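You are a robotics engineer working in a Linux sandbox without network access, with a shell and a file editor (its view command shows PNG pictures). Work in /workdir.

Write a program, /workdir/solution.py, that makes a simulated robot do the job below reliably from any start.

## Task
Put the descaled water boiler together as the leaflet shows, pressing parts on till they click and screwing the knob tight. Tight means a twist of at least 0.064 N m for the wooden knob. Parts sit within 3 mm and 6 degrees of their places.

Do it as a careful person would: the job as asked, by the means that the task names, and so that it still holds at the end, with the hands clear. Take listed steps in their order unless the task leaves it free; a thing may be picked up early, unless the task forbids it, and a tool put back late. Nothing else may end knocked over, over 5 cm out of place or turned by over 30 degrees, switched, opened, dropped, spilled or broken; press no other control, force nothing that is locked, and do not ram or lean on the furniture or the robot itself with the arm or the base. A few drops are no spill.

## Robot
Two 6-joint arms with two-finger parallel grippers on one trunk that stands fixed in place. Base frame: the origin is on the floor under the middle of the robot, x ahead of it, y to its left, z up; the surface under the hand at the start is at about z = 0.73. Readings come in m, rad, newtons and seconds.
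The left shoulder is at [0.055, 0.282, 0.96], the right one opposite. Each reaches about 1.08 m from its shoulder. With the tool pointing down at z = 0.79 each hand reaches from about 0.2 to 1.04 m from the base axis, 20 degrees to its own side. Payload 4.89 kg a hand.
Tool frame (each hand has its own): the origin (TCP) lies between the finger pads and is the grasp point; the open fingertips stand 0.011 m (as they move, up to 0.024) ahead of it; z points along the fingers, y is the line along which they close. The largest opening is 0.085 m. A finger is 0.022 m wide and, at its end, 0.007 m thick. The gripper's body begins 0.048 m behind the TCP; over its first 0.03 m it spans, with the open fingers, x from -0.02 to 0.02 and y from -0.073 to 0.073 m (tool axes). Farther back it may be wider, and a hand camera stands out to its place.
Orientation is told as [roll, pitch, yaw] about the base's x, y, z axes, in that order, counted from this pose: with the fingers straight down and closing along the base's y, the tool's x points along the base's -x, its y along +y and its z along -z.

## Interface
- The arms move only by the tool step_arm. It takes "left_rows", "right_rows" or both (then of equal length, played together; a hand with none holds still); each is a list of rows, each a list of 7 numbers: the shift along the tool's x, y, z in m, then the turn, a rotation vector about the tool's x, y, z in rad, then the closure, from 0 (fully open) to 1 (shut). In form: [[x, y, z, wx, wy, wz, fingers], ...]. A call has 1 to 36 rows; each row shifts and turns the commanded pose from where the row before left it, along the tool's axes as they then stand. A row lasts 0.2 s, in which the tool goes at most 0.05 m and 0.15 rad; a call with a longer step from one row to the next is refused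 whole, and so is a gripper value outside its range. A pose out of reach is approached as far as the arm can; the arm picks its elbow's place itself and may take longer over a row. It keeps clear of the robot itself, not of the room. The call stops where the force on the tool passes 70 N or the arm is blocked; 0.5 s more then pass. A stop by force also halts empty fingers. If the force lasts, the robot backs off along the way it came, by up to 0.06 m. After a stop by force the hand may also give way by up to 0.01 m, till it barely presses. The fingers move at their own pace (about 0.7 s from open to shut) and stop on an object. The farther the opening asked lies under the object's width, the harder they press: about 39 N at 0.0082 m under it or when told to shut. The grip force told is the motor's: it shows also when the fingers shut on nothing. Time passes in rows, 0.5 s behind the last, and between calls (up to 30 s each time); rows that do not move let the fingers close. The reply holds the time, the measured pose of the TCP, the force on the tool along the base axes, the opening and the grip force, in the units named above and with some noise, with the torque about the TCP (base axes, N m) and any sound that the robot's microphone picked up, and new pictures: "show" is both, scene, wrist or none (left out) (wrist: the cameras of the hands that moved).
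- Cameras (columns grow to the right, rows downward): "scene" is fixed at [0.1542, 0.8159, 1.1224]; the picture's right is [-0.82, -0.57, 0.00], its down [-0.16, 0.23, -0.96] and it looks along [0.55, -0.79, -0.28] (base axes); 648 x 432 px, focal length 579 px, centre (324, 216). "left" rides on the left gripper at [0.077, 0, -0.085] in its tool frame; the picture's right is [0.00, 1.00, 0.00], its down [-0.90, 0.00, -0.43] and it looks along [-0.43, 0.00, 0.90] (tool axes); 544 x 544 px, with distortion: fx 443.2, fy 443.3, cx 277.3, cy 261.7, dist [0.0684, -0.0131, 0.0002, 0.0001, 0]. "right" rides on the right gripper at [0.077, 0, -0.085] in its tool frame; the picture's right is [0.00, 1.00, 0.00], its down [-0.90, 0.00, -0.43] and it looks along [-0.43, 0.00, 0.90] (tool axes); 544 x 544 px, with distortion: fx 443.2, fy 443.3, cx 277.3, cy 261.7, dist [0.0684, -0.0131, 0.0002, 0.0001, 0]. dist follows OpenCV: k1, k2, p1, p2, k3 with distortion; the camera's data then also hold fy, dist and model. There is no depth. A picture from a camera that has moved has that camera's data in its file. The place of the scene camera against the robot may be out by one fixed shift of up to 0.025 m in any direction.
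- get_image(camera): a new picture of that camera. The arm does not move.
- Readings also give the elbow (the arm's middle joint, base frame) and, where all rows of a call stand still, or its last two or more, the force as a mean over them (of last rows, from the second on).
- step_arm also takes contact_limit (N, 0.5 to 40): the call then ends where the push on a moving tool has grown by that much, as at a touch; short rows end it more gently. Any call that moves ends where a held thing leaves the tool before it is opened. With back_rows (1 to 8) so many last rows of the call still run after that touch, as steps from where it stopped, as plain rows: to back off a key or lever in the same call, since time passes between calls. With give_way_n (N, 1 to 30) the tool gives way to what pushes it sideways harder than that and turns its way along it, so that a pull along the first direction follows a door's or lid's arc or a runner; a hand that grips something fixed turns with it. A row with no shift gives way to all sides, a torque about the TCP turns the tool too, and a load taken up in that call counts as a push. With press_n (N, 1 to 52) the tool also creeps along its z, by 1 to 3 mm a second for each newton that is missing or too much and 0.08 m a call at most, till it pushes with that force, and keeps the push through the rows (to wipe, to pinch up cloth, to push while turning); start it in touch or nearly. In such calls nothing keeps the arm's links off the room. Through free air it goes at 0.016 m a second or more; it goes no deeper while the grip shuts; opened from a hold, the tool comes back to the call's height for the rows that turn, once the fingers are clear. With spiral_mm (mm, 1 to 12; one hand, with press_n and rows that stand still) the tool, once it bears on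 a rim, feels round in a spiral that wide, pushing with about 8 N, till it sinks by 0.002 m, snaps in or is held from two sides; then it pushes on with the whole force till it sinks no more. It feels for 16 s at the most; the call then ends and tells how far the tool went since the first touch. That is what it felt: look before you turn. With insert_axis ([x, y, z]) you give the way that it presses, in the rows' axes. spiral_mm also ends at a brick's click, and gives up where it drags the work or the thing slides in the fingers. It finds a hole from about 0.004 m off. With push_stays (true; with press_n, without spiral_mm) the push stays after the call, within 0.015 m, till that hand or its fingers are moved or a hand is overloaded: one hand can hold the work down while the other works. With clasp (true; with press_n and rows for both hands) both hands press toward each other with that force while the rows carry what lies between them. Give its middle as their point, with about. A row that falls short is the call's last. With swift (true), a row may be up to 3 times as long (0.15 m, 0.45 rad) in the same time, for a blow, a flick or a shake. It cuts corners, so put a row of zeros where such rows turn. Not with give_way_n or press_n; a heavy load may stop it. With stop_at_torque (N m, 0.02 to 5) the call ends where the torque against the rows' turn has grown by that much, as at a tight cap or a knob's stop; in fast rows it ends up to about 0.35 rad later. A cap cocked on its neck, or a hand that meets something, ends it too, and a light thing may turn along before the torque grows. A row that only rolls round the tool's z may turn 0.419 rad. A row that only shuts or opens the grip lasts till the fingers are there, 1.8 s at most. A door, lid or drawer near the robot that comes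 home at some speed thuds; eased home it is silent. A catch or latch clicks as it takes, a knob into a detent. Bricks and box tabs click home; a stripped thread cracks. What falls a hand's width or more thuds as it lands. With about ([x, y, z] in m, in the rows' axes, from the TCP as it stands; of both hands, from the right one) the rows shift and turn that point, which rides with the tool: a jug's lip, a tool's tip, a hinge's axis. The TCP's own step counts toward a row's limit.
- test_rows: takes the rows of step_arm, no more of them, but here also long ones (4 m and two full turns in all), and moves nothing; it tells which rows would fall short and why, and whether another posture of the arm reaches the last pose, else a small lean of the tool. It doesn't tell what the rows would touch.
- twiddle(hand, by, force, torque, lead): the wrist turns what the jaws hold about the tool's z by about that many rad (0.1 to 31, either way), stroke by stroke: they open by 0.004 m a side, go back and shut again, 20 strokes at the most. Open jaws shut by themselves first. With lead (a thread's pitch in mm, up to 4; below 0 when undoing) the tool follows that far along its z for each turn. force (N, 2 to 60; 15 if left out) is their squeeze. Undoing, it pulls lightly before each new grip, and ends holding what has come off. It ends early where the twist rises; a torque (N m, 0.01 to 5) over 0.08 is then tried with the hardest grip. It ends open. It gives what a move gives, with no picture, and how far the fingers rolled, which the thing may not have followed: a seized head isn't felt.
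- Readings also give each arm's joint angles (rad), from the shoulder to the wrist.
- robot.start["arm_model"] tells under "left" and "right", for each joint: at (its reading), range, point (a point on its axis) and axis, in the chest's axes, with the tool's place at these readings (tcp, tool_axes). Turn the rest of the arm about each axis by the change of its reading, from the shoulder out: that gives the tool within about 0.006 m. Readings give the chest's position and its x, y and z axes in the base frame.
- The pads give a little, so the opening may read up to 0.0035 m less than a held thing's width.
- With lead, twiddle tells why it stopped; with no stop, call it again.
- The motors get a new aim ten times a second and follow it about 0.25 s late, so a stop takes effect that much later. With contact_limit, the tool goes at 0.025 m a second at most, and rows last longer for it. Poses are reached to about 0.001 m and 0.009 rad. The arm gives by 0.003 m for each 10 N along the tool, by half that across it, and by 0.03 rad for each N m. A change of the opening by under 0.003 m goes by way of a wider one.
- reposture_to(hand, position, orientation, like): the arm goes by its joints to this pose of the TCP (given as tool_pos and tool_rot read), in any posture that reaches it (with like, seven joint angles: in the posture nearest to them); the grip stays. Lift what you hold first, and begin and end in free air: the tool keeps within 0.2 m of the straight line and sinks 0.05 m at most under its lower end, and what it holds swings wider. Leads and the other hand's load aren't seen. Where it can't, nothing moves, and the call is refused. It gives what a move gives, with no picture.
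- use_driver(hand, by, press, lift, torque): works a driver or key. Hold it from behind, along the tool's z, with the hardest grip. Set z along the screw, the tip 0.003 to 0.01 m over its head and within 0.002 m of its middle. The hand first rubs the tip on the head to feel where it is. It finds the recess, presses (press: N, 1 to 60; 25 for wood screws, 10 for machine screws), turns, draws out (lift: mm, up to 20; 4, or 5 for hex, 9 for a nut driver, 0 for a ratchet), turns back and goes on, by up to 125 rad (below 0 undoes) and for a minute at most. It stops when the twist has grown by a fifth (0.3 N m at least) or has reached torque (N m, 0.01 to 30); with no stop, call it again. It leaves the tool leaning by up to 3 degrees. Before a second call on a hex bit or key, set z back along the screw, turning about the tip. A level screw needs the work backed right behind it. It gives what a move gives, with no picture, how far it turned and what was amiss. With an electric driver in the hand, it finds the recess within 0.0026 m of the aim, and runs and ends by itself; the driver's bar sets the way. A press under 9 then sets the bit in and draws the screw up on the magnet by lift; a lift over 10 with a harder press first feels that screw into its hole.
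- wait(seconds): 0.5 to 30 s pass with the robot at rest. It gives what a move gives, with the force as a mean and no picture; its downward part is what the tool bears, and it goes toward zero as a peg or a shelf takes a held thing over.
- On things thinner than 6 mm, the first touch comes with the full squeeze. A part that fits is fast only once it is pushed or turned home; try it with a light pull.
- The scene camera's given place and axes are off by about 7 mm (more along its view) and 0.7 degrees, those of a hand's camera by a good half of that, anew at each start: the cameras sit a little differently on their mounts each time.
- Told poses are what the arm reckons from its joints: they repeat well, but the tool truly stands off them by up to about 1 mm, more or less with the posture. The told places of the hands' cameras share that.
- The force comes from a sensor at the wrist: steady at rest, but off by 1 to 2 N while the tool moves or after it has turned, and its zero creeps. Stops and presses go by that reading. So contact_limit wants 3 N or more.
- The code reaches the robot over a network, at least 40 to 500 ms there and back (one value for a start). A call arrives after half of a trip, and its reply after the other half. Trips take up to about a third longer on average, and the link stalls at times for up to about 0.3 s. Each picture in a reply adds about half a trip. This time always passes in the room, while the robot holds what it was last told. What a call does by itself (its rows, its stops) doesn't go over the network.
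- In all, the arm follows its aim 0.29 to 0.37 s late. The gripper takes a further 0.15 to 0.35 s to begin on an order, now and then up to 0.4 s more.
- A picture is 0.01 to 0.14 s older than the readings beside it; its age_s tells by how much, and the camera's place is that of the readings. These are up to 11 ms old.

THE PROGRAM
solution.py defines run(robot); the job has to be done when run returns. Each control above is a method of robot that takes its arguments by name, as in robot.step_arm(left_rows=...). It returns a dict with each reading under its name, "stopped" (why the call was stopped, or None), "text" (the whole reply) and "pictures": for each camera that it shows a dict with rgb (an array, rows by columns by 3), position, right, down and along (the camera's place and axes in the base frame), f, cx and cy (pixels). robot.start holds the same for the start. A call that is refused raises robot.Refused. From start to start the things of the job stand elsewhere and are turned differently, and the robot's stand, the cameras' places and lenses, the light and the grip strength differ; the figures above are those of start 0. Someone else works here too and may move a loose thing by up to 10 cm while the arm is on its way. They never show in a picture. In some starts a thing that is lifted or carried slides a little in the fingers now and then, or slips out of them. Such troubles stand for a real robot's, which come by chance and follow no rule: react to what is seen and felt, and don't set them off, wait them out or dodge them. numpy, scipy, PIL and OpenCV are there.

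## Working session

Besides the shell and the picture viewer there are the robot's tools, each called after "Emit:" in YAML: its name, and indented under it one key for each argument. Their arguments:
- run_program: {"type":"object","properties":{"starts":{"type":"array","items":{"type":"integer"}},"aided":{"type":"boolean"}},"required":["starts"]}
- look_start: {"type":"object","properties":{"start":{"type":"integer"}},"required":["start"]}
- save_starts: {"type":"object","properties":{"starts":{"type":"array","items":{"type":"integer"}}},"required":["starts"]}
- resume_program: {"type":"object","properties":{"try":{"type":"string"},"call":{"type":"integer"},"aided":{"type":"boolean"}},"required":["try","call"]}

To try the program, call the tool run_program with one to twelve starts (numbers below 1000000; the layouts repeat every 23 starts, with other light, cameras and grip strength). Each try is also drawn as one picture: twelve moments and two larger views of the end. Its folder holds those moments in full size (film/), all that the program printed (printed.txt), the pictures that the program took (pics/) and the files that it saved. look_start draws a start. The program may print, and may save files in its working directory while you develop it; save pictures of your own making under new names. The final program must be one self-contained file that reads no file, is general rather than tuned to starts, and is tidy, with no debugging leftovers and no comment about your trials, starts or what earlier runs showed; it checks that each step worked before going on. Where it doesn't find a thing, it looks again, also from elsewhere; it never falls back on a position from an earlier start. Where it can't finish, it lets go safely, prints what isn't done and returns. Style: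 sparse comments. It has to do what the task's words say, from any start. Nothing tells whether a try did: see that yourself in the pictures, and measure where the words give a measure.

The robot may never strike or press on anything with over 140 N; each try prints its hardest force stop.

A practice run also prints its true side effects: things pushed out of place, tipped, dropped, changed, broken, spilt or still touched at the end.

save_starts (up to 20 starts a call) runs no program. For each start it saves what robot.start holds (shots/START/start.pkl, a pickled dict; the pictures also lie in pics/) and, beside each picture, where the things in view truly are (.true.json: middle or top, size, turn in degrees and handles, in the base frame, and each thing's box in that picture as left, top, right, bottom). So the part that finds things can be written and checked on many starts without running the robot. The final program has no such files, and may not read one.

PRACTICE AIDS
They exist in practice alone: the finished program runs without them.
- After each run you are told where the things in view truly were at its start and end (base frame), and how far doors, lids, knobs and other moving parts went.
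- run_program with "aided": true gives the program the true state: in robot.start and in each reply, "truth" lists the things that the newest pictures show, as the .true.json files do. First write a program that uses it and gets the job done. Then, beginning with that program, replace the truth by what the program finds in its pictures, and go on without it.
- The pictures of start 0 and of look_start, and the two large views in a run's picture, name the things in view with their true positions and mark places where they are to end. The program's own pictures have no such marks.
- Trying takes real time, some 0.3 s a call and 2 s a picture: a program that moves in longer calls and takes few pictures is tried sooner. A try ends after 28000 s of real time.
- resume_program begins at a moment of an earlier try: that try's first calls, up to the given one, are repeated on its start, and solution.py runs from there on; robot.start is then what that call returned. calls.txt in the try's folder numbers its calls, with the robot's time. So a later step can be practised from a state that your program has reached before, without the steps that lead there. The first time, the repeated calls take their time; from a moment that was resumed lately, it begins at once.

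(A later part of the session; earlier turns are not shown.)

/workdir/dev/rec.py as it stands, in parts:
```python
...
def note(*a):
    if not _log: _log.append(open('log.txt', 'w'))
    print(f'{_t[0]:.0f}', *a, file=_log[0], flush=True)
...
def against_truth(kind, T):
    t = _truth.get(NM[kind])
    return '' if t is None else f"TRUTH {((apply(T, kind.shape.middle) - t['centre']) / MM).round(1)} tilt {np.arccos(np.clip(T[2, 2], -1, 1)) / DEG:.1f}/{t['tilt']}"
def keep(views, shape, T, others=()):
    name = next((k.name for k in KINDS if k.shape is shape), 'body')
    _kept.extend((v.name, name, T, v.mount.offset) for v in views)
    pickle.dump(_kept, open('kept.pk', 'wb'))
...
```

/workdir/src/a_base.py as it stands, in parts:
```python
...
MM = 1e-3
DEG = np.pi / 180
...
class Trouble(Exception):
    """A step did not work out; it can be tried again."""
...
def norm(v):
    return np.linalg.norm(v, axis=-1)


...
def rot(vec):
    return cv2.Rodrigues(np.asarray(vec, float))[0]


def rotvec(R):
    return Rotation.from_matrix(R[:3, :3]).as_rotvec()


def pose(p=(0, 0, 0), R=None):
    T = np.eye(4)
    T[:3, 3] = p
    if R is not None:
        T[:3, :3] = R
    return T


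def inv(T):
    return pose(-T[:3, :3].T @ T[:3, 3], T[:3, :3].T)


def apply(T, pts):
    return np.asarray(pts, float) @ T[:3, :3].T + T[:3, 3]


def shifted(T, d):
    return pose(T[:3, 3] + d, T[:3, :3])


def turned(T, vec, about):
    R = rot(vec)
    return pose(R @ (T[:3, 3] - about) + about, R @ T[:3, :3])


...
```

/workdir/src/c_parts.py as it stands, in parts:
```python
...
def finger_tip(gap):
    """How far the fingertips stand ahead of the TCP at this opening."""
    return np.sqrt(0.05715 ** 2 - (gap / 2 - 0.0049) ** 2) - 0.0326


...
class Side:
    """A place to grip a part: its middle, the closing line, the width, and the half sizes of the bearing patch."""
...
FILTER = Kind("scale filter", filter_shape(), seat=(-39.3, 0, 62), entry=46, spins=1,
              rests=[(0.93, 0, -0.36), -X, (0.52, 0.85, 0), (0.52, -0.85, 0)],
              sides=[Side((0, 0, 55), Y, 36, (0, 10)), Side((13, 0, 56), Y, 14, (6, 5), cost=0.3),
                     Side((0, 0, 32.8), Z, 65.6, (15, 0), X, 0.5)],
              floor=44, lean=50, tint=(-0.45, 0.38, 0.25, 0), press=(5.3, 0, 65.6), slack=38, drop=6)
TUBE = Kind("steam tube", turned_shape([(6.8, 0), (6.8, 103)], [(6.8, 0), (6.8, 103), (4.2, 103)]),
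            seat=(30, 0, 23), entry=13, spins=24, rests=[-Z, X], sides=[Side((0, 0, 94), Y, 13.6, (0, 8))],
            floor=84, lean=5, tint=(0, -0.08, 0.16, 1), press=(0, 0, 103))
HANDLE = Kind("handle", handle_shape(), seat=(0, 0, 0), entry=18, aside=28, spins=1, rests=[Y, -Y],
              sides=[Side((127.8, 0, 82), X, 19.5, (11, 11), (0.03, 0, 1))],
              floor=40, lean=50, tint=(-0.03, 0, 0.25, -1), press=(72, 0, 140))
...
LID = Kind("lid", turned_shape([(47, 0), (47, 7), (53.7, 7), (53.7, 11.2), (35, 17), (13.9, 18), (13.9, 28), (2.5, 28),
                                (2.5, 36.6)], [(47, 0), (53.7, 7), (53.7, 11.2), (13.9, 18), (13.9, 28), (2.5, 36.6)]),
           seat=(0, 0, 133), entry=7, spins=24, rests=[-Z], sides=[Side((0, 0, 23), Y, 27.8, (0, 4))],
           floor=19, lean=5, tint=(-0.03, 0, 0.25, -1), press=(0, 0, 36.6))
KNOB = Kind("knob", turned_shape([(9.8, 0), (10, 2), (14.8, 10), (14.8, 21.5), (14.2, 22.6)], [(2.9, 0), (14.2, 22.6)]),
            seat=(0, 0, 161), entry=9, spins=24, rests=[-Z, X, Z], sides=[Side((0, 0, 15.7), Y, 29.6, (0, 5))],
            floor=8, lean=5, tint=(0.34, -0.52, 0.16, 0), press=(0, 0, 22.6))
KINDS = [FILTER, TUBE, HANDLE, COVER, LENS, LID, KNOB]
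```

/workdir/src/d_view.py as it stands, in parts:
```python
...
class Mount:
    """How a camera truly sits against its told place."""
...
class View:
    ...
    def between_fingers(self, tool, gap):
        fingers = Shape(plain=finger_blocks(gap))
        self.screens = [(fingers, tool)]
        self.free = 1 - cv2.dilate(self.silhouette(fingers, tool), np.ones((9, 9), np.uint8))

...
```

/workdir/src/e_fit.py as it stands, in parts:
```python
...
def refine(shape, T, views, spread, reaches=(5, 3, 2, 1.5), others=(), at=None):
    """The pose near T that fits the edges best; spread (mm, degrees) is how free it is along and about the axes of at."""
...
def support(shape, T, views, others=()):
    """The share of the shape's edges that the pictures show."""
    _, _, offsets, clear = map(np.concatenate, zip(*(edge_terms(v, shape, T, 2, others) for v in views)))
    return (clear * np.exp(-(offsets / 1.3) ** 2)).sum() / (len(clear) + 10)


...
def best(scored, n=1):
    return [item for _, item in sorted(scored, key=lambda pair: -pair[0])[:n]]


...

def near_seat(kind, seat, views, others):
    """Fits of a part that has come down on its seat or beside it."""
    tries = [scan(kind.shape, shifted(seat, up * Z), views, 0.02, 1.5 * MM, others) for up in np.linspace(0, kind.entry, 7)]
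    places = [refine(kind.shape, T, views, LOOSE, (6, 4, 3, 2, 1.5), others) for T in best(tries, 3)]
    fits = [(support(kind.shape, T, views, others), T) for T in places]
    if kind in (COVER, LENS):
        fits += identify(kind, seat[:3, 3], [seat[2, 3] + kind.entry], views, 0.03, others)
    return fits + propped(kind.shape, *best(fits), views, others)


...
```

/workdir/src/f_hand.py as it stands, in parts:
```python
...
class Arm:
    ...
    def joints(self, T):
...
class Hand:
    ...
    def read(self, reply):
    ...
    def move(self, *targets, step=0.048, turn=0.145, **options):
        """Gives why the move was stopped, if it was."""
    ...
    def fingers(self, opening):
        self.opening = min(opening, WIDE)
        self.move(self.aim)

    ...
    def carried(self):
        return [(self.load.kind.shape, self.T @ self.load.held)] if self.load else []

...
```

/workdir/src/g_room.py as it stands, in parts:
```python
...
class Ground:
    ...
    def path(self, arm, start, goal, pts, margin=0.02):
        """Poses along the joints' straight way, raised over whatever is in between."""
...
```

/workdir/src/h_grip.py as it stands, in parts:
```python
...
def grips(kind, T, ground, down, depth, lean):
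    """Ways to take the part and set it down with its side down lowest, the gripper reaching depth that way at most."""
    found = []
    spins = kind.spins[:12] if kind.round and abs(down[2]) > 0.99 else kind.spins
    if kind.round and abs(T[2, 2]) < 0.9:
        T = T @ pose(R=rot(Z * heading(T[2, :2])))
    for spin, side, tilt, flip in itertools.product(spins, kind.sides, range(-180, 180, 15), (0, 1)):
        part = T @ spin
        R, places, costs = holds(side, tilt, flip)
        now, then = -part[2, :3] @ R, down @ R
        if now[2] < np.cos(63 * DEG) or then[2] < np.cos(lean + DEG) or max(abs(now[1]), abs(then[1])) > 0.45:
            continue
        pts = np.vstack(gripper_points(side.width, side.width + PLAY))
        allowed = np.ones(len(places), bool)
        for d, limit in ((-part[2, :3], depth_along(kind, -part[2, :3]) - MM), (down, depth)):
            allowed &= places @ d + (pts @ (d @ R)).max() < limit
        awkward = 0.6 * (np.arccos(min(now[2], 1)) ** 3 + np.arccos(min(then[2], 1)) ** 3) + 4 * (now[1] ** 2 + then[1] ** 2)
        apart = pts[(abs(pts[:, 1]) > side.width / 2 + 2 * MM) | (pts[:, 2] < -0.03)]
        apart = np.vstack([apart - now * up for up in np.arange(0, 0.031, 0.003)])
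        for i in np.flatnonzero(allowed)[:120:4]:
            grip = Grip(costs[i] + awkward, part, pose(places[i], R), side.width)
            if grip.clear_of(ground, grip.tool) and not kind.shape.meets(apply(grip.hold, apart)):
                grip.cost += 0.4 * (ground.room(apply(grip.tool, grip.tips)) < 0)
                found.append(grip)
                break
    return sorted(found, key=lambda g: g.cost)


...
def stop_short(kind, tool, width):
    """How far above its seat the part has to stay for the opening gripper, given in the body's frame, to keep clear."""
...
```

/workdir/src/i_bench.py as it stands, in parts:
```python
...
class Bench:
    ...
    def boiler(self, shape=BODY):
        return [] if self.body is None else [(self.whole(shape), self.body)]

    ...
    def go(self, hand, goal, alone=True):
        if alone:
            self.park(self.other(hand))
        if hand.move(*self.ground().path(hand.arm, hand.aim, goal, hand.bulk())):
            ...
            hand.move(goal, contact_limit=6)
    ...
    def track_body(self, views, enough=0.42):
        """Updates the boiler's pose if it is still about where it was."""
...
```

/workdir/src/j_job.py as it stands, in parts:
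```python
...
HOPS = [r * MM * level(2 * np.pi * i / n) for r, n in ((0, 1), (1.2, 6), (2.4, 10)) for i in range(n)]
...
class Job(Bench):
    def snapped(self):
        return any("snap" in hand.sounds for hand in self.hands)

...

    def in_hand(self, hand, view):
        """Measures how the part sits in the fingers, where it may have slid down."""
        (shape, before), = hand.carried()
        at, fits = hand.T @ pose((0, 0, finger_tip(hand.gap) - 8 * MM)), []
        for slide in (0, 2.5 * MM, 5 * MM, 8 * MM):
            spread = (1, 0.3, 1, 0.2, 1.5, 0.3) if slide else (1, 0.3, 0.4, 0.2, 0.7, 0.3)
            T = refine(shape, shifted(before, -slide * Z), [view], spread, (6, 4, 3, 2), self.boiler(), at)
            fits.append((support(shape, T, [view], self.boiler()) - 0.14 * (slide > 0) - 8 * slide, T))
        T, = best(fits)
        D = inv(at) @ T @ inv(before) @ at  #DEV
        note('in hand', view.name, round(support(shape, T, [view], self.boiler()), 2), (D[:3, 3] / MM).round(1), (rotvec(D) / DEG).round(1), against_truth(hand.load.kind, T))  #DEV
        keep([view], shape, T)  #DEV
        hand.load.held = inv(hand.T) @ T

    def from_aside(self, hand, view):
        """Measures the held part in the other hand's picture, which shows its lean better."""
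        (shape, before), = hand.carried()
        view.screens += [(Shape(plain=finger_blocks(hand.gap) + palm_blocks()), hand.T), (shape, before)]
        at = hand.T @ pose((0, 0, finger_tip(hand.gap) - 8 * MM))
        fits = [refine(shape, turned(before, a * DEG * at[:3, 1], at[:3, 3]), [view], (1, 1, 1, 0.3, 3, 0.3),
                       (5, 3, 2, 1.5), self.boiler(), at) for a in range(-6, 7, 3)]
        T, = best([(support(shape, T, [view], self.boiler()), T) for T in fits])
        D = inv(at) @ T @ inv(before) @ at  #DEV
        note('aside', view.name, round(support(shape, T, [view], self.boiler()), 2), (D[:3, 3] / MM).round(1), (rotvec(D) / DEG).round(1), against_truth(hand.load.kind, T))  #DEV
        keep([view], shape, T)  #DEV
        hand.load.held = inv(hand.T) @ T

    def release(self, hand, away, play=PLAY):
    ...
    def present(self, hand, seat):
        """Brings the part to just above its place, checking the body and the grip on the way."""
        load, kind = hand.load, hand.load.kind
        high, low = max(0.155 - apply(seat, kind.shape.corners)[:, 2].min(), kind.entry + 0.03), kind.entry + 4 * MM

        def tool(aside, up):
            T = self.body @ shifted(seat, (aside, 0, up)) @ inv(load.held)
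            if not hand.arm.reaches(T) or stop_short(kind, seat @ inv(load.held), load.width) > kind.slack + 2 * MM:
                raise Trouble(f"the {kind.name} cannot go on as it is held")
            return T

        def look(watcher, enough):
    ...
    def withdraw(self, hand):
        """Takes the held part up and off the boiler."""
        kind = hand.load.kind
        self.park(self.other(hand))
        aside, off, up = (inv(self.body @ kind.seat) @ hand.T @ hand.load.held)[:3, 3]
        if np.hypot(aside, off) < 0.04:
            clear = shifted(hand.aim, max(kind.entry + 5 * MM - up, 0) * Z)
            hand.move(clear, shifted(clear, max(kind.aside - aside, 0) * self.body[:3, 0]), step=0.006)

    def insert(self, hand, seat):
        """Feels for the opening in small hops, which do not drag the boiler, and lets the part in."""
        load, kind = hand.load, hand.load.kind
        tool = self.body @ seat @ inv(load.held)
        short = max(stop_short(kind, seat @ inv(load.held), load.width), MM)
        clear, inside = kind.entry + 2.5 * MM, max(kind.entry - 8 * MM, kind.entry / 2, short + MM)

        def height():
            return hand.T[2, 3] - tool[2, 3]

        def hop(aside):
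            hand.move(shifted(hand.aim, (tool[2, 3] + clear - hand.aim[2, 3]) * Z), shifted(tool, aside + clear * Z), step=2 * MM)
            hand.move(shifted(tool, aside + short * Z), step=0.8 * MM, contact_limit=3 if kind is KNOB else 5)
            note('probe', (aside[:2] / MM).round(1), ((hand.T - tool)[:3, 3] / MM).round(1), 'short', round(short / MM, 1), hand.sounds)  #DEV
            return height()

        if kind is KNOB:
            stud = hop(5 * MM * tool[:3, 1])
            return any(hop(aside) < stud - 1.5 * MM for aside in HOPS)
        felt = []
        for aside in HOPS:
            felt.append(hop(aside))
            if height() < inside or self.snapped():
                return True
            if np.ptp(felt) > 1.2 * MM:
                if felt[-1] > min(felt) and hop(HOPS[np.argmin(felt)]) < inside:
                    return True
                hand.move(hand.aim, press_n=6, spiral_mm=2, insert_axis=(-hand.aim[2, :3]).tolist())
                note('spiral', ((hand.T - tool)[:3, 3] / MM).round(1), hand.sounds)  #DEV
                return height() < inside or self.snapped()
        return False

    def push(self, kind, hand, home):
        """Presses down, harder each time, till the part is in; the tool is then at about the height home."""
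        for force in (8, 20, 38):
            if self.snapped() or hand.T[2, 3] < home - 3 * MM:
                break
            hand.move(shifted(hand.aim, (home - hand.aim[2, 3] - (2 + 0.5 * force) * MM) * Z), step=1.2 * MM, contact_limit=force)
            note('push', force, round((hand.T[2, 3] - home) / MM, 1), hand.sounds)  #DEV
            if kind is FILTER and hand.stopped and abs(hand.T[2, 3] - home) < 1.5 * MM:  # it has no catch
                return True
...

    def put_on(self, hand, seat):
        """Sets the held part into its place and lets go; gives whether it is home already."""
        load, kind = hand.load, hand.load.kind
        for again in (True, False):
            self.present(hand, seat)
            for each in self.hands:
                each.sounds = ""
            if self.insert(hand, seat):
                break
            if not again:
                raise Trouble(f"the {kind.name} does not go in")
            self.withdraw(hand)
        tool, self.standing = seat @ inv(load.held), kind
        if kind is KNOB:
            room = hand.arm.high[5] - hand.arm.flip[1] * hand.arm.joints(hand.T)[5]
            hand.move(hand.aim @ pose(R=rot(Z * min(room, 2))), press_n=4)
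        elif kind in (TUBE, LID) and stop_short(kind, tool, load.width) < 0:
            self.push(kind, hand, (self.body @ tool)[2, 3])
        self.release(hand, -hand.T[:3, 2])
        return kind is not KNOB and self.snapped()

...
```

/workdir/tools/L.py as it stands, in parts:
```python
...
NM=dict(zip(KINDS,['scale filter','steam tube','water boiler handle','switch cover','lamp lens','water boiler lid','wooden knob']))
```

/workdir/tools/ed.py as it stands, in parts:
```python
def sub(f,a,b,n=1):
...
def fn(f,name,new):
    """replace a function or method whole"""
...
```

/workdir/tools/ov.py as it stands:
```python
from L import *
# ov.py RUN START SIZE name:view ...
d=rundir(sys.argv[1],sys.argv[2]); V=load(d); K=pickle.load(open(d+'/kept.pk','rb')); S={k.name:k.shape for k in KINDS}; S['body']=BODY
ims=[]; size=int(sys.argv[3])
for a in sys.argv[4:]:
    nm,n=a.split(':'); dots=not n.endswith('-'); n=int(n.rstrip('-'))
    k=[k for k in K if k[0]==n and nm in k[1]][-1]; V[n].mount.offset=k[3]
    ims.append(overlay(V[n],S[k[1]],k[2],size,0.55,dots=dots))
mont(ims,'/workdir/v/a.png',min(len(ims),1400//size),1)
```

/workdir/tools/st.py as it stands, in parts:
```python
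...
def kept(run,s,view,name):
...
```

Emit:
run_program:
  starts: [0,29,31,33,34,35,20,22]
  aided: true

```text
start 0: the program ran to its end; ended at 365 s after 172 calls; force stops 0; side effects: none; picture: runs/023_start0/film.png
truly, at the start (base frame, m): water boiler body middle [0.633, 0.011, 0.8], turned -88.0 degrees; scale filter middle [0.487, 0.128, 0.742], turned 81.0 degrees; steam tube middle [0.522, 0.21, 0.789], turned -91.0 degrees; water boiler handle middle [0.577, -0.187, 0.75], turned -91.0 degrees; switch cover middle [0.617, -0.373, 0.747], turned 101.0 degrees; lamp lens middle [0.693, -0.347, 0.748], turned -142.0 degrees; water boiler lid middle [0.689, 0.342, 0.756], turned -67.0 degrees; wooden knob middle [0.57, 0.35, 0.749], turned -152.0 degrees; boiler handle board middle [0.591, -0.239, 0.738], turned -91.0 degrees; boiler lid board middle [0.594, 0.298, 0.744], turned -91.0 degrees; water boiler leaflet middle [0.996, 0.241, 0.863], turned -91.0 degrees; kettle lid middle [0.99, -0.306, 0.924], turned to -0.0 degrees (shut 0.0, open 82.0); cup middle [0.864, -0.117, 0.767], turned -86.0 degrees; silver sachet middle [0.837, 0.048, 0.733]; saucer middle [0.863, -0.1, 0.741], turned -90.0 degrees
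truly, at the end (base frame, m): water boiler body middle [0.633, 0.011, 0.8], turned -88.0 degrees; scale filter middle [0.632, 0.043, 0.825], turned -88.0 degrees; steam tube middle [0.634, -0.018, 0.805], turned -152.0 degrees; water boiler handle middle [0.64, -0.252, 0.75], turned -89.0 degrees; switch cover middle [0.617, -0.373, 0.747], turned 101.0 degrees; lamp lens middle [0.693, -0.347, 0.748], turned -142.0 degrees; water boiler lid middle [0.689, 0.342, 0.756], turned -67.0 degrees; wooden knob middle [0.57, 0.35, 0.749], turned -152.0 degrees
truly, parts that move: kettle lid turns from 0 (shut) to 82 (open) degrees: -0 at the start, -0 to -0 on the way, -0 at the end; kettle switch turns from 0 (shut) to 14 (open) degrees: 0 at the start, 0 to 0 on the way, 0 at the end
trying again: the handle has moved
trying again: there is no way to take the handle
trying again: there is no way to take the handle
trying again: there is no way to take the handle
trying again: there is no way to take the handle
trying again: there is no way to take the handle
trying again: there is no way to take the handle
trying again: there is no way to take the handle
trying again: there is no way to take the handle
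trying again: there is no way to take the handle
giving up: too many tries; not fitted: handle, switch cover, lamp lens, lid, knob
fitted 2 pics 64 cpu 99

start 29: the program ran to its end; ended at 693 s after 304 calls; force stops 0; side effects: none; picture: runs/023_start29/film.png
truly, at the start (base frame, m): water boiler body middle [0.731, 0.023, 0.8], turned -97.0 degrees; scale filter middle [0.816, 0.211, 0.742], turned -47.0 degrees; steam tube middle [0.68, 0.21, 0.789], turned -92.0 degrees; water boiler handle middle [0.678, -0.191, 0.75], turned -93.0 degrees; switch cover middle [0.709, -0.409, 0.738], turned -168.0 degrees; lamp lens middle [0.804, -0.334, 0.748], turned 124.0 degrees; water boiler lid middle [0.836, 0.355, 0.756], turned 176.0 degrees; wooden knob middle [0.764, 0.105, 0.741], turned 79.0 degrees; boiler lid board middle [0.753, 0.298, 0.744], turned -92.0 degrees; boiler handle board middle [0.69, -0.244, 0.738], turned -93.0 degrees
truly, at the end (base frame, m): water boiler body middle [0.667, 0.028, 0.8], turned -95.0 degrees; scale filter middle [0.672, 0.014, 0.764], turned -171.0 degrees; steam tube middle [0.68, 0.21, 0.789], turned -92.0 degrees; water boiler handle middle [0.678, -0.191, 0.75], turned -93.0 degrees; switch cover middle [0.709, -0.409, 0.738], turned -168.0 degrees; lamp lens middle [0.804, -0.334, 0.748], turned 124.0 degrees; water boiler lid middle [0.836, 0.355, 0.756], turned 176.0 degrees; wooden knob middle [0.764, 0.105, 0.741], turned 79.0 degrees
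truly, parts that move: kettle lid turns from 0 (shut) to 82 (open) degrees: -0 at the start, -0 to -0 on the way, -0 at the end
trying again: the fingers missed the body
trying again: the body has moved
trying again: the scale filter slipped out of the fingers
trying again: the scale filter did not go home
giving up: the scale filter is not to be found; not fitted: scale filter, steam tube, handle, switch cover, lamp lens, lid, knob
fitted 0 pics 158 cpu 193

start 31: the program ran to its end; ended at 668 s after 230 calls; force stops 0; side effects: none; picture: runs/023_start31/film.png
truly, at the start (base frame, m): water boiler body middle [0.597, -0.032, 0.8], turned -14.0 degrees; scale filter middle [0.62, 0.169, 0.742], turned 155.0 degrees; steam tube middle [0.479, 0.129, 0.789], turned -88.0 degrees; water boiler handle middle [0.564, -0.227, 0.75], turned -91.0 degrees; switch cover middle [0.419, -0.279, 0.738], turned 87.0 degrees; lamp lens middle [0.601, -0.307, 0.748], turned -56.0 degrees; water boiler lid middle [0.441, 0.301, 0.756], turned 139.0 degrees; wooden knob middle [0.7, 0.105, 0.741], turned -158.0 degrees; boiler lid board middle [0.545, 0.222, 0.744], turned -88.0 degrees; boiler handle board middle [0.579, -0.279, 0.738], turned -91.0 degrees; cup middle [0.814, -0.167, 0.767], turned -86.0 degrees; saucer middle [0.813, -0.15, 0.741], turned -90.0 degrees; kettle lid middle [0.94, -0.356, 0.924], turned to -0.0 degrees (shut 0.0, open 82.0)
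truly, at the end (base frame, m): water boiler body middle [0.596, -0.032, 0.8], turned -21.0 degrees; water boiler handle middle [0.688, -0.067, 0.807], turned -21.0 degrees; switch cover middle [0.694, -0.07, 0.872], turned 159.0 degrees; lamp lens middle [0.666, -0.059, 0.872], turned -78.0 degrees; water boiler lid middle [0.595, -0.032, 0.882], turned 117.0 degrees; wooden knob middle [0.595, -0.032, 0.903], turned -171.0 degrees
truly, parts that move: kettle lid turns from 0 (shut) to 82 (open) degrees: -0 at the start, -0 to -0 on the way, -0 at the end; kettle switch turns from 0 (shut) to 14 (open) degrees: 0 at the start, 0 to 0 on the way, 0 at the end
fitted 7 pics 71 cpu 100

start 33: the program ran to its end; ended at 822 s after 258 calls; force stops 0; side effects: none; picture: runs/023_start33/film.png
truly, at the start (base frame, m): water boiler body middle [0.661, 0.088, 0.8], turned 25.0 degrees; scale filter middle [0.725, 0.305, 0.742], turned 24.0 degrees; steam tube middle [0.569, 0.28, 0.789], turned -94.0 degrees; water boiler handle middle [0.632, -0.171, 0.75], turned -81.0 degrees; switch cover middle [0.726, -0.231, 0.747], turned -85.0 degrees; lamp lens middle [0.54, -0.283, 0.748], turned -120.0 degrees; water boiler lid middle [0.604, 0.434, 0.756], turned 139.0 degrees; wooden knob middle [0.685, 0.283, 0.749], turned -129.0 degrees; boiler lid board middle [0.646, 0.364, 0.744], turned -94.0 degrees; boiler handle board middle [0.656, -0.22, 0.738], turned -81.0 degrees; cup middle [0.914, -0.067, 0.767], turned -86.0 degrees
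truly, at the end (base frame, m): water boiler body middle [0.667, 0.086, 0.8], turned -129.0 degrees; water boiler handle middle [0.605, 0.01, 0.807], turned -129.0 degrees; switch cover middle [0.601, 0.005, 0.872], turned -129.0 degrees; lamp lens middle [0.62, 0.028, 0.872], turned -69.0 degrees; water boiler lid middle [0.668, 0.087, 0.882], turned 114.0 degrees; wooden knob middle [0.668, 0.087, 0.903], turned -134.0 degrees
truly, parts that move: kettle lid turns from 0 (shut) to 82 (open) degrees: -0 at the start, -0 to -0 on the way, -0 at the end; kettle switch turns from 0 (shut) to 14 (open) degrees: 0 at the start, 0 to 0 on the way, 0 at the end
fitted 7 pics 88 cpu 132

start 34: the program ran to its end; ended at 732 s after 268 calls; force stops 0; side effects: none; picture: runs/023_start34/film.png
truly, at the start (base frame, m): water boiler body middle [0.736, 0.104, 0.8], turned 82.0 degrees; scale filter middle [0.793, 0.455, 0.737], turned -88.0 degrees; steam tube middle [0.576, 0.3, 0.789], turned -90.0 degrees; water boiler handle middle [0.625, -0.101, 0.75], turned -91.0 degrees; switch cover middle [0.795, -0.235, 0.739], turned 94.0 degrees; lamp lens middle [0.509, 0.045, 0.737], turned -17.0 degrees; water boiler lid middle [0.666, 0.517, 0.756], turned -96.0 degrees; wooden knob middle [0.764, 0.261, 0.749], turned 80.0 degrees; boiler handle board middle [0.64, -0.153, 0.738], turned -91.0 degrees; boiler lid board middle [0.645, 0.39, 0.744], turned -90.0 degrees
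truly, at the end (base frame, m): water boiler body middle [0.645, 0.102, 0.8], turned 108.0 degrees; water boiler handle middle [0.614, 0.195, 0.807], turned 108.0 degrees; switch cover middle [0.612, 0.201, 0.872], turned 108.0 degrees; lamp lens middle [0.622, 0.172, 0.872], turned -128.0 degrees; water boiler lid middle [0.646, 0.1, 0.882], turned -122.0 degrees; wooden knob middle [0.646, 0.1, 0.903], turned 75.0 degrees; boiler lid board middle [0.645, 0.391, 0.744], turned -90.0 degrees
truly, parts that move: kettle lid turns from 0 (shut) to 82 (open) degrees: -0 at the start, -0 to -0 on the way, -0 at the end
fitted 7 pics 78 cpu 78

start 35: the program ran to its end; ended at 759 s after 266 calls; force stops 0; side effects: none; picture: runs/023_start35/film.png
truly, at the start (base frame, m): water boiler body middle [0.741, -0.005, 0.8], turned -176.0 degrees; scale filter middle [0.706, 0.211, 0.742], turned -99.0 degrees; steam tube middle [0.615, 0.159, 0.789], turned -89.0 degrees; water boiler handle middle [0.704, -0.208, 0.75], turned -98.0 degrees; switch cover middle [0.819, -0.211, 0.747], turned 156.0 degrees; lamp lens middle [0.619, -0.156, 0.748], turned 172.0 degrees; water boiler lid middle [0.829, 0.217, 0.755], turned 55.0 degrees; wooden knob middle [0.659, 0.416, 0.745], turned 175.0 degrees; boiler handle board middle [0.712, -0.262, 0.738], turned -98.0 degrees; boiler lid board middle [0.684, 0.25, 0.744], turned -89.0 degrees
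truly, at the end (base frame, m): wooden knob middle [0.652, 0.005, 0.903], turned 141.0 degrees
fitted 7 pics 81 cpu 79

start 20: the program ran to its end; ended at 646 s after 237 calls; force stops 0; side effects: none; picture: runs/023_start20/film.png
truly, at the start (base frame, m): water boiler body middle [0.724, 0.026, 0.8], turned -91.0 degrees; scale filter middle [0.773, 0.247, 0.742], turned -58.0 degrees; steam tube middle [0.643, 0.181, 0.789], turned -90.0 degrees; water boiler handle middle [0.688, -0.206, 0.75], turned -88.0 degrees; switch cover middle [0.872, -0.344, 0.743], turned -172.0 degrees; lamp lens middle [0.578, -0.168, 0.748], turned -90.0 degrees; water boiler lid middle [0.852, 0.371, 0.756], turned -106.0 degrees; wooden knob middle [0.768, 0.163, 0.749], turned -124.0 degrees; boiler handle board middle [0.705, -0.258, 0.738], turned -88.0 degrees; boiler lid board middle [0.712, 0.271, 0.744], turned -90.0 degrees
truly, at the end (base frame, m): water boiler body middle [0.725, 0.026, 0.8], turned -92.0 degrees; water boiler handle middle [0.722, -0.072, 0.807], turned -92.0 degrees; switch cover middle [0.722, -0.078, 0.872], turned -92.0 degrees; lamp lens middle [0.723, -0.048, 0.872], turned 35.0 degrees; water boiler lid middle [0.725, 0.028, 0.882], turned -138.0 degrees; wooden knob middle [0.725, 0.028, 0.903], turned -164.0 degrees
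truly, parts that move: kettle lid turns from 0 (shut) to 82 (open) degrees: -0 at the start, -0 to -0 on the way, -0 at the end
fitted 7 pics 73 cpu 64

start 22: the program ran to its end; ended at 851 s after 326 calls; force stops 0; side effects: none; picture: runs/023_start22/film.png
truly, at the start (base frame, m): water boiler body middle [0.741, 0.011, 0.8], turned 169.0 degrees; scale filter middle [0.755, 0.126, 0.742], turned 169.0 degrees; steam tube middle [0.639, 0.171, 0.789], turned -91.0 degrees; water boiler handle middle [0.708, -0.24, 0.75], turned -96.0 degrees; switch cover middle [0.723, -0.461, 0.738], turned -7.0 degrees; lamp lens middle [0.579, -0.386, 0.748], turned 66.0 degrees; water boiler lid middle [0.852, 0.283, 0.756], turned 18.0 degrees; wooden knob middle [0.87, 0.127, 0.745], turned 99.0 degrees; boiler handle board middle [0.718, -0.293, 0.738], turned -96.0 degrees; boiler lid board middle [0.71, 0.259, 0.744], turned -91.0 degrees; cup middle [0.964, -0.167, 0.767], turned -86.0 degrees
truly, at the end (base frame, m): water boiler body middle [0.656, 0.004, 0.8], turned -173.0 degrees; water boiler handle middle [0.558, -0.009, 0.807], turned -172.0 degrees; switch cover middle [0.552, -0.009, 0.872], turned -172.0 degrees; lamp lens middle [0.582, -0.006, 0.872], turned 88.0 degrees; water boiler lid middle [0.657, 0.004, 0.882], turned -4.0 degrees; wooden knob middle [0.657, 0.004, 0.903], turned 29.0 degrees
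truly, parts that move: kettle lid turns from 0 (shut) to 82 (open) degrees: -0 at the start, -0 to -0 on the way, -0 at the end; kettle switch turns from 0 (shut) to 14 (open) degrees: 0 at the start, 0 to 0 on the way, 0 at the end
fitted 7 pics 105 cpu 110
```

```bash
cd /workdir; W=170 ./lg 23 0 | grep -v " body " | awk '$1>70' | cut -c1-160 | grep -A6 "has moved" | head -9; grep boards runs/023_start0/log.txt; echo; W=170 ./lg 23 29 | awk '$1>70 && $1<330' | cut -c1-160 | head -50
```

```text
238 TROUBLE the handle has moved
250 close handle 42 [(0.1, -0.0), (0.09, 0.0)] 0.4 [ 0.5274 -0.3062  0.7499] [118.8  90.  -90. ] TRUTH [-62.   61.1  -0.1] tilt 90.0/90
260 close handle 44 [(0.56, 0.0), (0.53, 0.0)] 1 [ 0.5634 -0.1522  0.7493] [  0.4  90.  -90. ] TRUTH [ 0.8  0.5 -0.7] tilt 90.0/90
260 direct handle inf
260 detour inf None
260 plan None
260 awkward 0.81
0 boards ['[ 0.5897 -0.2403  0.73  ] -0.9', '[0.5949 0.297  0.73  ] -1.2'] body 0.6 [0.6339 0.0121 0.73  ] -88.3

73 body 18 0.71 [ 0.9 -0.6] 0.3
99 body 21 0.73 [0.3 0.8] -0.1
99 awkward 4.69
99 arrange left [0.7318 0.0248 0.7303] -96.8 [0.6418 0.0248 0.7303] -126.8 0.53
107 body 24 0.6 [-0. -0.] 0.0
112 TROUBLE the fingers missed the body
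116 awkward 4.68
116 arrange left [0.7317 0.0247 0.7303] -96.8 [0.6417 0.0247 0.7303] -126.8 0.53
119 body 25 0.11 [13.4  5.8] 19.9
127 body 26 0.13 [-14.   10.5] -15.0
134 boards ['[0.7527 0.2976 0.73  ] -2.0', '[ 0.6887 -0.2437  0.73  ] -3.1'] body 0.78 [0.667  0.0298 0.73  ] -95.4
202 body 46 0.67 [0.3 0.3] 0.1
202 TROUBLE the body has moved
202 awkward 1.09
211 close scale filter 48 [(0.82, 0.4), (0.8, 0.4)] 1 [0.7927 0.2358 0.74  ] [-46.6  68.8   0. ] TRUTH [-0.   0.2  1.4] tilt 68.8/69
211 direct scale filter inf
211 detour 2.35 [0.6605 0.428  0.7396] [-90.   68.8   0. ]
211 plan ('left', array([-18.4,   0. ,  59.9]), array([ 0.97,  0.  , -0.26]), array([ 0.07, -0.08, -0.99]), array([-0.68,  0.72, -0.11]))
220 hover 50 0.86 [0.4 0.2]
228 TROUBLE the scale filter slipped out of the fingers
235 boards ['[0.7529 0.2977 0.73  ] -2.1', '[ 0.6895 -0.2434  0.73  ] -3.2'] body 0.77 [0.6668 0.0302 0.73  ] -95.5
304 close scale filter 69 [(0.75, 0.0), (0.69, -0.0)] 1 [0.7705 0.3296 0.755 ] [-62.4  90.  -58.5] TRUTH [-0.2  0.9  0.2] tilt 90.0/90
304 direct scale filter inf
304 detour 5.67 [0.6605 0.428  0.7396] [-90.   68.8   0. ]
304 plan ('left', array([-14.7, -14.7,  32.8]), array([0.71, 0.71, 0.  ]), array([-0.21, -0.11, -0.97]), array([-0.86, -0.45,  0.23]))
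304 awkward 1.06
315 hover 71 0.69 [ 0.1 -0. ]
326 in hand 72 0.52 [ 0.1 -0.   0.1] [ 0.1 -0.3 -0.1] TRUTH [-0.4  0.2  0.5] tilt 68.6/69
```

```bash
cd /workdir; ./lg 23 29 99 119 | cut -c1-150; echo; ./lg 23 29 340 420 | cut -c1-160 | head -50
```

```text
99    mv l 31  [0.7305 0.0247 0.9795] err [-0.9  0.7 -0.7] 3 F [ 1. -2. -8.] gap 85.3  
99 body 21 0.73 [0.3 0.8] -0.1
99 awkward 4.69
99 arrange left [0.7318 0.0248 0.7303] -96.8 [0.6418 0.0248 0.7303] -126.8 0.53
107    mv l 16  [0.6818 0.0088 0.9493] err [-0.1  0.4 -0. ] 4 F [ 0. -2. -4.] gap 23.9  
107 body 24 0.6 [-0. -0.] 0.0
111    mv l 2 5 [0.6819 0.0088 0.8793] err [ 0.1  0.4 -0. ] 5 F [-0. -0.  0.] gap 23.9  
112    mv l 1  [0.6817 0.0088 0.8792] err [-0.1  0.3 -0.1] 8 F [ 0.  0. -0.] gap 0.0  
112 TROUBLE the fingers missed the body
114    mv l 1  [0.6817 0.0089 0.8792] err [-0.1  0.3 -0.1] 5 F [ 0. -0. -0.] gap 10.1  
116    mv l 3  [0.6816 0.0091 0.9141] err [-0.2  0.4 -0.1] 3 F [ 0.  0. -0.] gap 10.1  
116 awkward 4.68
116 arrange left [0.7317 0.0247 0.7303] -96.8 [0.6417 0.0247 0.7303] -126.8 0.53
119    mv l 3  [0.6811 0.0082 0.9496] err [-0.7 -0.2  0.3] 7 F [ 1.  0. -0.] gap 23.9  
119 body 25 0.11 [13.4  5.8] 19.9

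340    mv l 17  [0.6609 0.3941 0.8328] err [ 0.4 -0.   0.5] 3 F [-0.  1.  6.] gap 85.3  
340 close scale filter 73 [(0.74, 0.4), (0.68, 0.4)] 1 [0.6587 0.4283 0.7397] [-92.3  68.8  -0. ] TRUTH [0.4 0.4 1. ] tilt 68.8/69
340 direct scale filter 1.02
340 plan ('left', array([-8.9,  0. , 66.7]), array([ 0.71,  0.  , -0.71]), array([ 0.02,  0.4 , -0.91]), array([-0.04, -0.91, -0.4 ]))
346    mv l 7  [0.6567 0.3697 0.802 ] err [ 0.4  0.3 -0. ] 4 F [ 0. -1.  7.] gap 45.1  
346 hover 75 0.65 [ 0.2 -0.4]
348    mv l 2 5 [0.6568 0.3686 0.7718] err [ 0.2 -0.4 -0.2] 3 F [ 1.  1. -1.] gap 45.1  
350    mv l 1  [0.6568 0.3686 0.7719] err [ 0.1 -0.2 -0. ] 2 F [1. 1. 0.] gap 35.9  
351    mv l 3  [0.6564 0.3686 0.8069] err [-0.3 -0.1 -0. ] 3 F [-0.  0. -1.] gap 35.9  
355    mv l 14  [0.6704 0.0781 0.9533] err [-1.   0.2  1.3] 3 F [-1.  4. -5.] gap 35.9  
355 in hand 76 0.62 [ 0.6 -0.   0.1] [ 0.  -0.9 -0. ] TRUTH [0.7 1.2 7.4] tilt 0.7/1
355 body 76 0.6 [ 1.  -0.6] 0.4
358    mv l 2 4 [0.6719 0.0782 0.9106] err [-0.2  0.2  2.1] 2 F [ 0. -0.  0.] gap 35.9 row 2 (left hand): the force on the tool changed by as much as 
360    mv l 2  [0.6719 0.0782 0.9106] err [-0.1  0.4 -0. ] 1 F [ 0. -1. -0.] gap 35.9  
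364    mv l 18  [0.3998 0.5394 1.0798] err [-0.2 -0.6 -0.2] 6 F [ 3. -4. -2.] gap 35.9  
364 boards ['[0.753  0.2975 0.73  ] -2.0', '[ 0.6889 -0.2445  0.73  ] -3.4'] body 0.78 [0.6668 0.0297 0.73  ] -95.4
420    mv r 19  [ 0.4009 -0.5399  1.0787] err [ 0.9  0.1 -1.3] 4 F [ 1. -1.  1.] gap 85.3  
```

```bash
cd /workdir; ./lg 23 29 421 470 | cut -c1-140 | head -40
```

```text
424    mv l 16  [0.6722 0.0786 0.9517] err [0.9 0.5 0.2] 6 F [-0. -1. -0.] gap 35.9  
424 in hand 95 0.37 [ 1.3 -0.   0.1] [-0.  -0.7  0. ] TRUTH [0.6 5.6 8.8] tilt 0.8/6
424 body 95 0.67 [0.9 0.7] 0.4
428    mv l 2 4 [0.6712 0.0805 0.9082] err [-0.8  0.6  0.8] 4 F [ 1.  0. -0.] gap 35.9  
428 in hand 96 0.44 [-0.  -0.  -0.1] [ 0.  -0.8 -0. ] TRUTH [0.4 6.4 8.5] tilt 0.8/6
428 body 96 0.6 [-0.3 -0. ] -0.1
430    mv l 3  [0.6717 0.0797 0.9055] err [-0.1 -0.2 -0.2] 2 F [-0.  0.  0.] gap 35.9  
434    mv l 16 5 [0.672  0.0798 0.8929] err [ 0.2 -0.1 -0.3] 2 F [ 1. -1. -0.] gap 35.9  
434 probe [0. 0.] [ 0.2 -0.1 35.7] short 35.9 
435    mv l 1  [0.6716 0.0808 0.8934] err [-0.3  0.9  0.3] 1 F [ 1. -0. -0.] gap 44.7  
437    mv l 3  [0.6741 0.1065 0.917 ] err [-0.   0.7  0. ] 1 F [ 0. -1. -1.] gap 44.7  
443    mv l 26  [0.6708 0.0645 0.9533] err [0.3 0.3 0.4] 2 F [ 2. -4. -9.] gap 39.7  
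443 body 97 0.7 [-0.1 -0.3] -0.2
443 sits 97 0.35 [-0.  -0.1 -9.2] TRUTH [-2.  46.3 51.7] tilt 0.2/90
445    mv l 1  [0.6708 0.0645 0.9533] err [0.2 0.2 0.2] 3 F [ 2. -5. -8.] gap 0.0  
449    mv l 2 4 [0.6701 0.0639 0.887 ] err [-0.4 -0.   0.1] 6 F [ 0.  0. -0.] gap 0.0  
452    mv l 10 8 [0.6704 0.0639 0.8755] err [ 0.1 -0.  -0.4] 4 F [ 0. -1.  1.] gap 0.0  
452 push 8 -6.4 
453    mv l 1  [0.6704 0.0638 0.916 ] err [ 0.  -0.1  0.2] 4 F [ 0. -0.  0.] gap 0.0  
453 TROUBLE the scale filter did not go home
454    mv l 1  [0.6703 0.0636 0.9165] err [-0.1 -0.3  0.6] 2 F [ 0. -1. -1.] gap 10.1  
456    mv l 3  [0.6703 0.0641 0.9516] err [-0.   0.3  0.5] 1 F [-1.  0. -0.] gap 10.1  
461    mv l 21  [0.3989 0.5401 1.0784] err [-1.1  0.1 -1.6] 5 F [0. 1. 5.] gap 10.1  
461 boards ['[0.7528 0.298  0.73  ] -2.0', '[ 0.689  -0.2443  0.73  ] -3.3'] body 0.68 [0.6669 0.03   0.73  ] -95.4
```

```bash
cd /workdir/tools && cat > /tmp/e.py <<'EOF'
from ed import *
fn('j_job','in_hand','''
    def in_hand(self, hand, view):
        """Measures how the part sits in the fingers."""
        (shape, before), = hand.carried()
        T = held_pose(shape, before, view, self.boiler())
        D = inv(hand.pinch()) @ T @ inv(before) @ hand.pinch()  #DEV
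        note('in hand', view.name, round(support(shape, T, [view], self.boiler()), 2), (D[:3, 3] / MM).round(1), (rotvec(D) / DEG).round(1), against_truth(hand.load.kind, T))  #DEV
        keep([view], shape, T)  #DEV
        hand.load.held = inv(hand.T) @ T
''')
sub('j_job','at = hand.T @ pose((0, 0, finger_tip(hand.gap) - 8 * MM))','at = pinch(view)')
sub('j_job','inv(hand.pinch()) @ T @ inv(before) @ hand.pinch()','inv(pinch(view)) @ T @ inv(before) @ pinch(view)')
sub('e_fit','''def near_seat(''','''def pinch(view):
    return view.tool @ pose((0, 0, finger_tip(view.gap) - 8 * MM))


def held_pose(shape, T, view, others):
    """The pose of a part between the fingers, where it may have slid down or swung from T."""
    at, fits = pinch(view), []
    for slide, angle in itertools.product((0, 2.5 * MM, 5 * MM, 8 * MM), np.arange(-2, 3) * 5 * DEG):
        start = shifted(turned(T, angle * at[:3, 1], at[:3, 3]), -slide * Z)
        spread, doubt = ((1, 0.3, 1, 0.2, 1.5, 0.3), 0.14) if slide or angle else ((1, 0.3, 0.4, 0.2, 0.7, 0.3), 0)
        fit = refine(shape, start, [view], spread, (6, 4, 3, 2), others, at)
        fits.append((support(shape, fit, [view], others) - doubt - 8 * slide - 0.3 * abs(angle), fit))
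    return best(fits)[0]


def near_seat(''')
sub('j_job','kind.entry + 0.03), kind.entry + 4 * MM','kind.entry + 0.03), kind.entry + 0.011')
sub('j_job','max(0.155 - apply','max(0.16 - apply')
sub('j_job','max(kind.entry + 5 * MM - up, 0)','max(kind.entry + 0.012 - up, 0)')
fn('j_job','insert','''
    def insert(self, hand, seat):
        """Feels for the opening in small hops, which do not drag the boiler, and lets the part in."""
        load, kind = hand.load, hand.load.kind
        tool = self.body @ seat @ inv(load.held)
        short = max(stop_short(kind, seat @ inv(load.held), load.width), MM)
        depth, felt = min(8 * MM, kind.entry / 2, kind.entry - short - MM), []

        def height():
            return hand.T[2, 3] - tool[2, 3]

        def inside():
            return height() < max([kind.entry, *felt]) - depth or self.snapped()

        def hop(aside):
            above = shifted(tool, aside + max(hand.aim[2, 3] - tool[2, 3], max([kind.entry, *felt]) + 2.5 * MM) * Z)
            hand.move(shifted(hand.aim, (above - hand.aim)[2, 3] * Z), above, step=2 * MM)
            hand.move(shifted(tool, aside + short * Z), step=0.8 * MM, contact_limit=3 if kind is KNOB else 5)
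            note('probe', (aside[:2] / MM).round(1), ((hand.T - tool)[:3, 3] / MM).round(1), 'short', round(short / MM, 1), hand.sounds)  #DEV
            felt.append(height())
            return felt[-1] < felt[0] - 1.5 * MM if kind is KNOB else inside()

        if kind is KNOB:  # the first touch, off the hole, gives the height of the stud's end
            return any(hop(aside) for aside in [5 * MM * tool[:3, 1], *HOPS])
        for aside in HOPS:
            if hop(aside):
                return True
            if np.ptp(felt) > 1.2 * MM:
                if felt[-1] == min(felt) or not hop(HOPS[np.argmin(felt)]):
                    hand.move(hand.aim, press_n=6, spiral_mm=2, insert_axis=(-hand.aim[2, :3]).tolist())
                    note('spiral', ((hand.T - tool)[:3, 3] / MM).round(1), hand.sounds)  #DEV
                return inside()
        return False

    def secure(self, hand, seat):
        """Makes sure that the part will stay when it is let go."""
        load, kind = hand.load, hand.load.kind
        if kind is FILTER:
            view = hand.look()
            self.in_hand(hand, view)
            self.track_body([view], 0.3)
            note('rails', (inv(self.body @ seat) @ hand.T @ load.held)[:3, 3] / MM)  #DEV
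            return norm((inv(self.body @ seat) @ hand.T @ load.held)[:2, 3]) < 3.2 * MM
        if kind is KNOB:
            room = hand.arm.high[5] - hand.arm.flip[1] * hand.arm.joints(hand.T)[5]
            hand.move(hand.aim @ pose(R=rot(Z * min(room, 2))), press_n=4)
        elif kind in (TUBE, LID) and stop_short(kind, seat @ inv(load.held), load.width) < 0:
            return self.push(kind, hand, (self.body @ seat @ inv(load.held))[2, 3])
        return True
''')
fn('j_job','put_on','''
    def put_on(self, hand, seat):
        """Sets the held part into its place and lets go; gives whether it is home already."""
        kind = hand.load.kind
        for _ in range(2):
            self.present(hand, seat)
            for each in self.hands:
                each.sounds = ""
            if self.insert(hand, seat) and self.secure(hand, seat):
                self.standing = kind
                self.release(hand, -hand.T[:3, 2])
                return kind is not KNOB and self.snapped()
            self.withdraw(hand)
        raise Trouble(f"the {kind.name} does not go in")
''')
sub('j_job','''        return any("snap" in hand.sounds for hand in self.hands)''','''        return any(hand.sounds.rfind("snap") > hand.sounds.rfind("pop") for hand in self.hands)''')
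sub('h_grip','''        for i in np.flatnonzero(allowed)[:120:4]:''','''        allowed = np.flatnonzero(allowed)
        for i in (*allowed[:120:4], *allowed[120::17]):''')
sub('c_parts','''sides=[Side((127.8, 0, 82), X, 19.5, (11, 11), (0.03, 0, 1))],''','''sides=[Side((127.8, 0, 82), X, 19.5, (11, 11), (0.03, 0, 1)), Side((98, 0, 131.1), Z, 17.8, (11, 11), X, 1)],''')
EOF
PYTHONPATH=. python3 /tmp/e.py; cat > /tmp/t.py <<'EOF'
import sys,re; sys.path.insert(0,'/workdir/tools')
from L import *
n=0
for d in sorted(glob.glob('/workdir/runs/02[013]_*')):
    if not os.path.exists(d+'/kept.pk'): continue
    ids=[int(m) for m in re.findall(r'in hand (\d+)',open(d+'/log.txt').read())]
    K=pickle.load(open(d+'/kept.pk','rb'))
    for i in ids:
        p=pickle.load(open(f'{d}/v{i:03d}.pkl','rb')); pic=dict(p['pic']); pic['rgb']=cv2.imdecode(pic['rgb'],1)
        m=Mount(); m.offset=p['offset']; v=View(pic,m); v.told=p['tool']@p['camera']; v.between_fingers(p['tool'],p['gap']); v.tool=p['tool']; v.gap=p['gap']
        name,T0=[(n,T) for j,n,T,o in K if j==i and n!='body'][0]
        k=[k for k in KINDS if k.name==name][0]
        t={t['name']:t for t in p['truth']}.get(NM[k])
        if not t: continue
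        T=held_pose(k.shape,T0,v,()); n+=1
        e=lambda T:f"{support(k.shape,T,[v]):.2f} {((apply(T,k.shape.middle)-t['centre'])/MM).round(1)} {np.arccos(min(T[2,2],1))/DEG:.1f}/{t['tilt']}"
        if norm((T-T0)[:3,3])>1.7*MM or norm(rotvec(inv(T)@T0))>2.5*DEG: print(d[-11:],i,name[-6:],e(T0),'->',e(T))
print(n)
EOF
python3 /tmp/t.py
```

```text
020_start25 54  cover 0.40 [-0.4  0.1 -1.5] 0.4/1 -> 0.60 [-0.6  0.5 -2.3] 7.6/1
020_start27 50  cover 0.37 [ 0.9 -0.4 -1.4] 0.5/0 -> 0.60 [ 0.6  0.2 -2.2] 7.3/0
020_start28 89 filter 0.34 [ 0.4 -0.2  0.2] 0.2/0 -> 0.55 [2.7 2.4 1.4] 6.8/0
020_start28 122 lid 0.35 [-1.2  0.5  2.7] 1.1/0 -> 0.57 [-0.9  0.3  0.8] 0.2/0
/021_start0 72 p lens 0.31 [-0.1  1.   3.9] 0.1/0 -> 0.56 [0.2 0.  0.5] 0.0/0
/021_start0 73 p lens 0.27 [0.7 0.6 4. ] 0.0/0 -> 0.62 [ 0.7  0.3 -1.6] 5.0/0
/021_start0 74 p lens 0.26 [0.1 0.6 4.1] 0.3/0 -> 0.54 [ 0.1  0.7 -1.3] 0.7/0
/021_start0 75 p lens 0.32 [0.6 1.  4.6] 0.2/0 -> 0.57 [ 0.5  0.8 -0.7] 0.1/0
/021_start0 76 p lens 0.28 [ 0.9 -0.3  4. ] 0.3/0 -> 0.62 [ 2.3 -0.  -3.6] 1.4/0
021_start17 41 m tube 0.25 [-0.3  0.4 -0.1] 0.2/0 -> 0.27 [-1.3  0.6 -0. ] 1.2/0
021_start17 104  cover 0.37 [ 0.4  0.1 -0.6] 0.5/0 -> 0.64 [ 0.3  0.5 -1.2] 7.7/0
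021_start17 105  cover 0.43 [ 0.1  0.8 -1.1] 0.5/1 -> 0.63 [ 0.   1.2 -1.9] 7.0/1
021_start20 27 filter 0.52 [-0.2 -0.7  1.7] 0.6/1 -> 0.84 [-0.3 -4.1  2. ] 5.4/1
021_start20 28 filter 0.59 [-1.  -0.3  1.2] 0.5/0 -> 0.85 [-1.1 -3.7  1.5] 5.7/0
021_start35 48 filter 0.29 [ 0.9 -1.9  4.9] 68.0/62 -> 0.61 [ 1.3 -1.3  0.8] 65.3/62
021_start36 45  cover 0.41 [-0.1 -0.2 -1.7] 0.2/1 -> 0.55 [ 0.3 -0.6 -2.3] 6.1/1
021_start36 47  cover 0.40 [-0.3  0.2 -1.3] 0.2/1 -> 0.52 [-0.  -0.2 -1.7] 6.3/1
021_start38 114 lid 0.33 [-0.5 -0.5  2.7] 0.4/0 -> 0.68 [-0.4 -0.5 -0.6] 0.2/0
/023_start0 31 filter 0.58 [ 0.5 -0.   1.2] 0.6/0 -> 0.83 [ 0.6 -3.8  1.6] 5.9/0
248
```

```bash
cd /workdir/tools; python3 ov.py 21 17 330 cover:104 cover:104- >/dev/null; cp ../v/a.png /tmp/a1.png; python3 ov.py 21 20 330 filter:27 filter:27- > /dev/null; cp ../v/a.png /tmp/a2.png;  python3 ov.py 23 29 330 filter:76 filter:96 filter:96- filter:97- > /dev/null; python3 -c "
import cv2,numpy as np
a,b,c=[cv2.imread(f) for f in ('/tmp/a1.png','/tmp/a2.png','/workdir/v/a.png')]
print(a.shape,b.shape,c.shape)
t=np.hstack([a[:,:660],b[:,:660]]); c=c[:330,:1320]
cv2.imwrite('/workdir/v/a.png',np.vstack([t[:,:c.shape[1]],c]))"
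```

```text
(330, 660, 3) (330, 660, 3) (330, 1320, 3)
```

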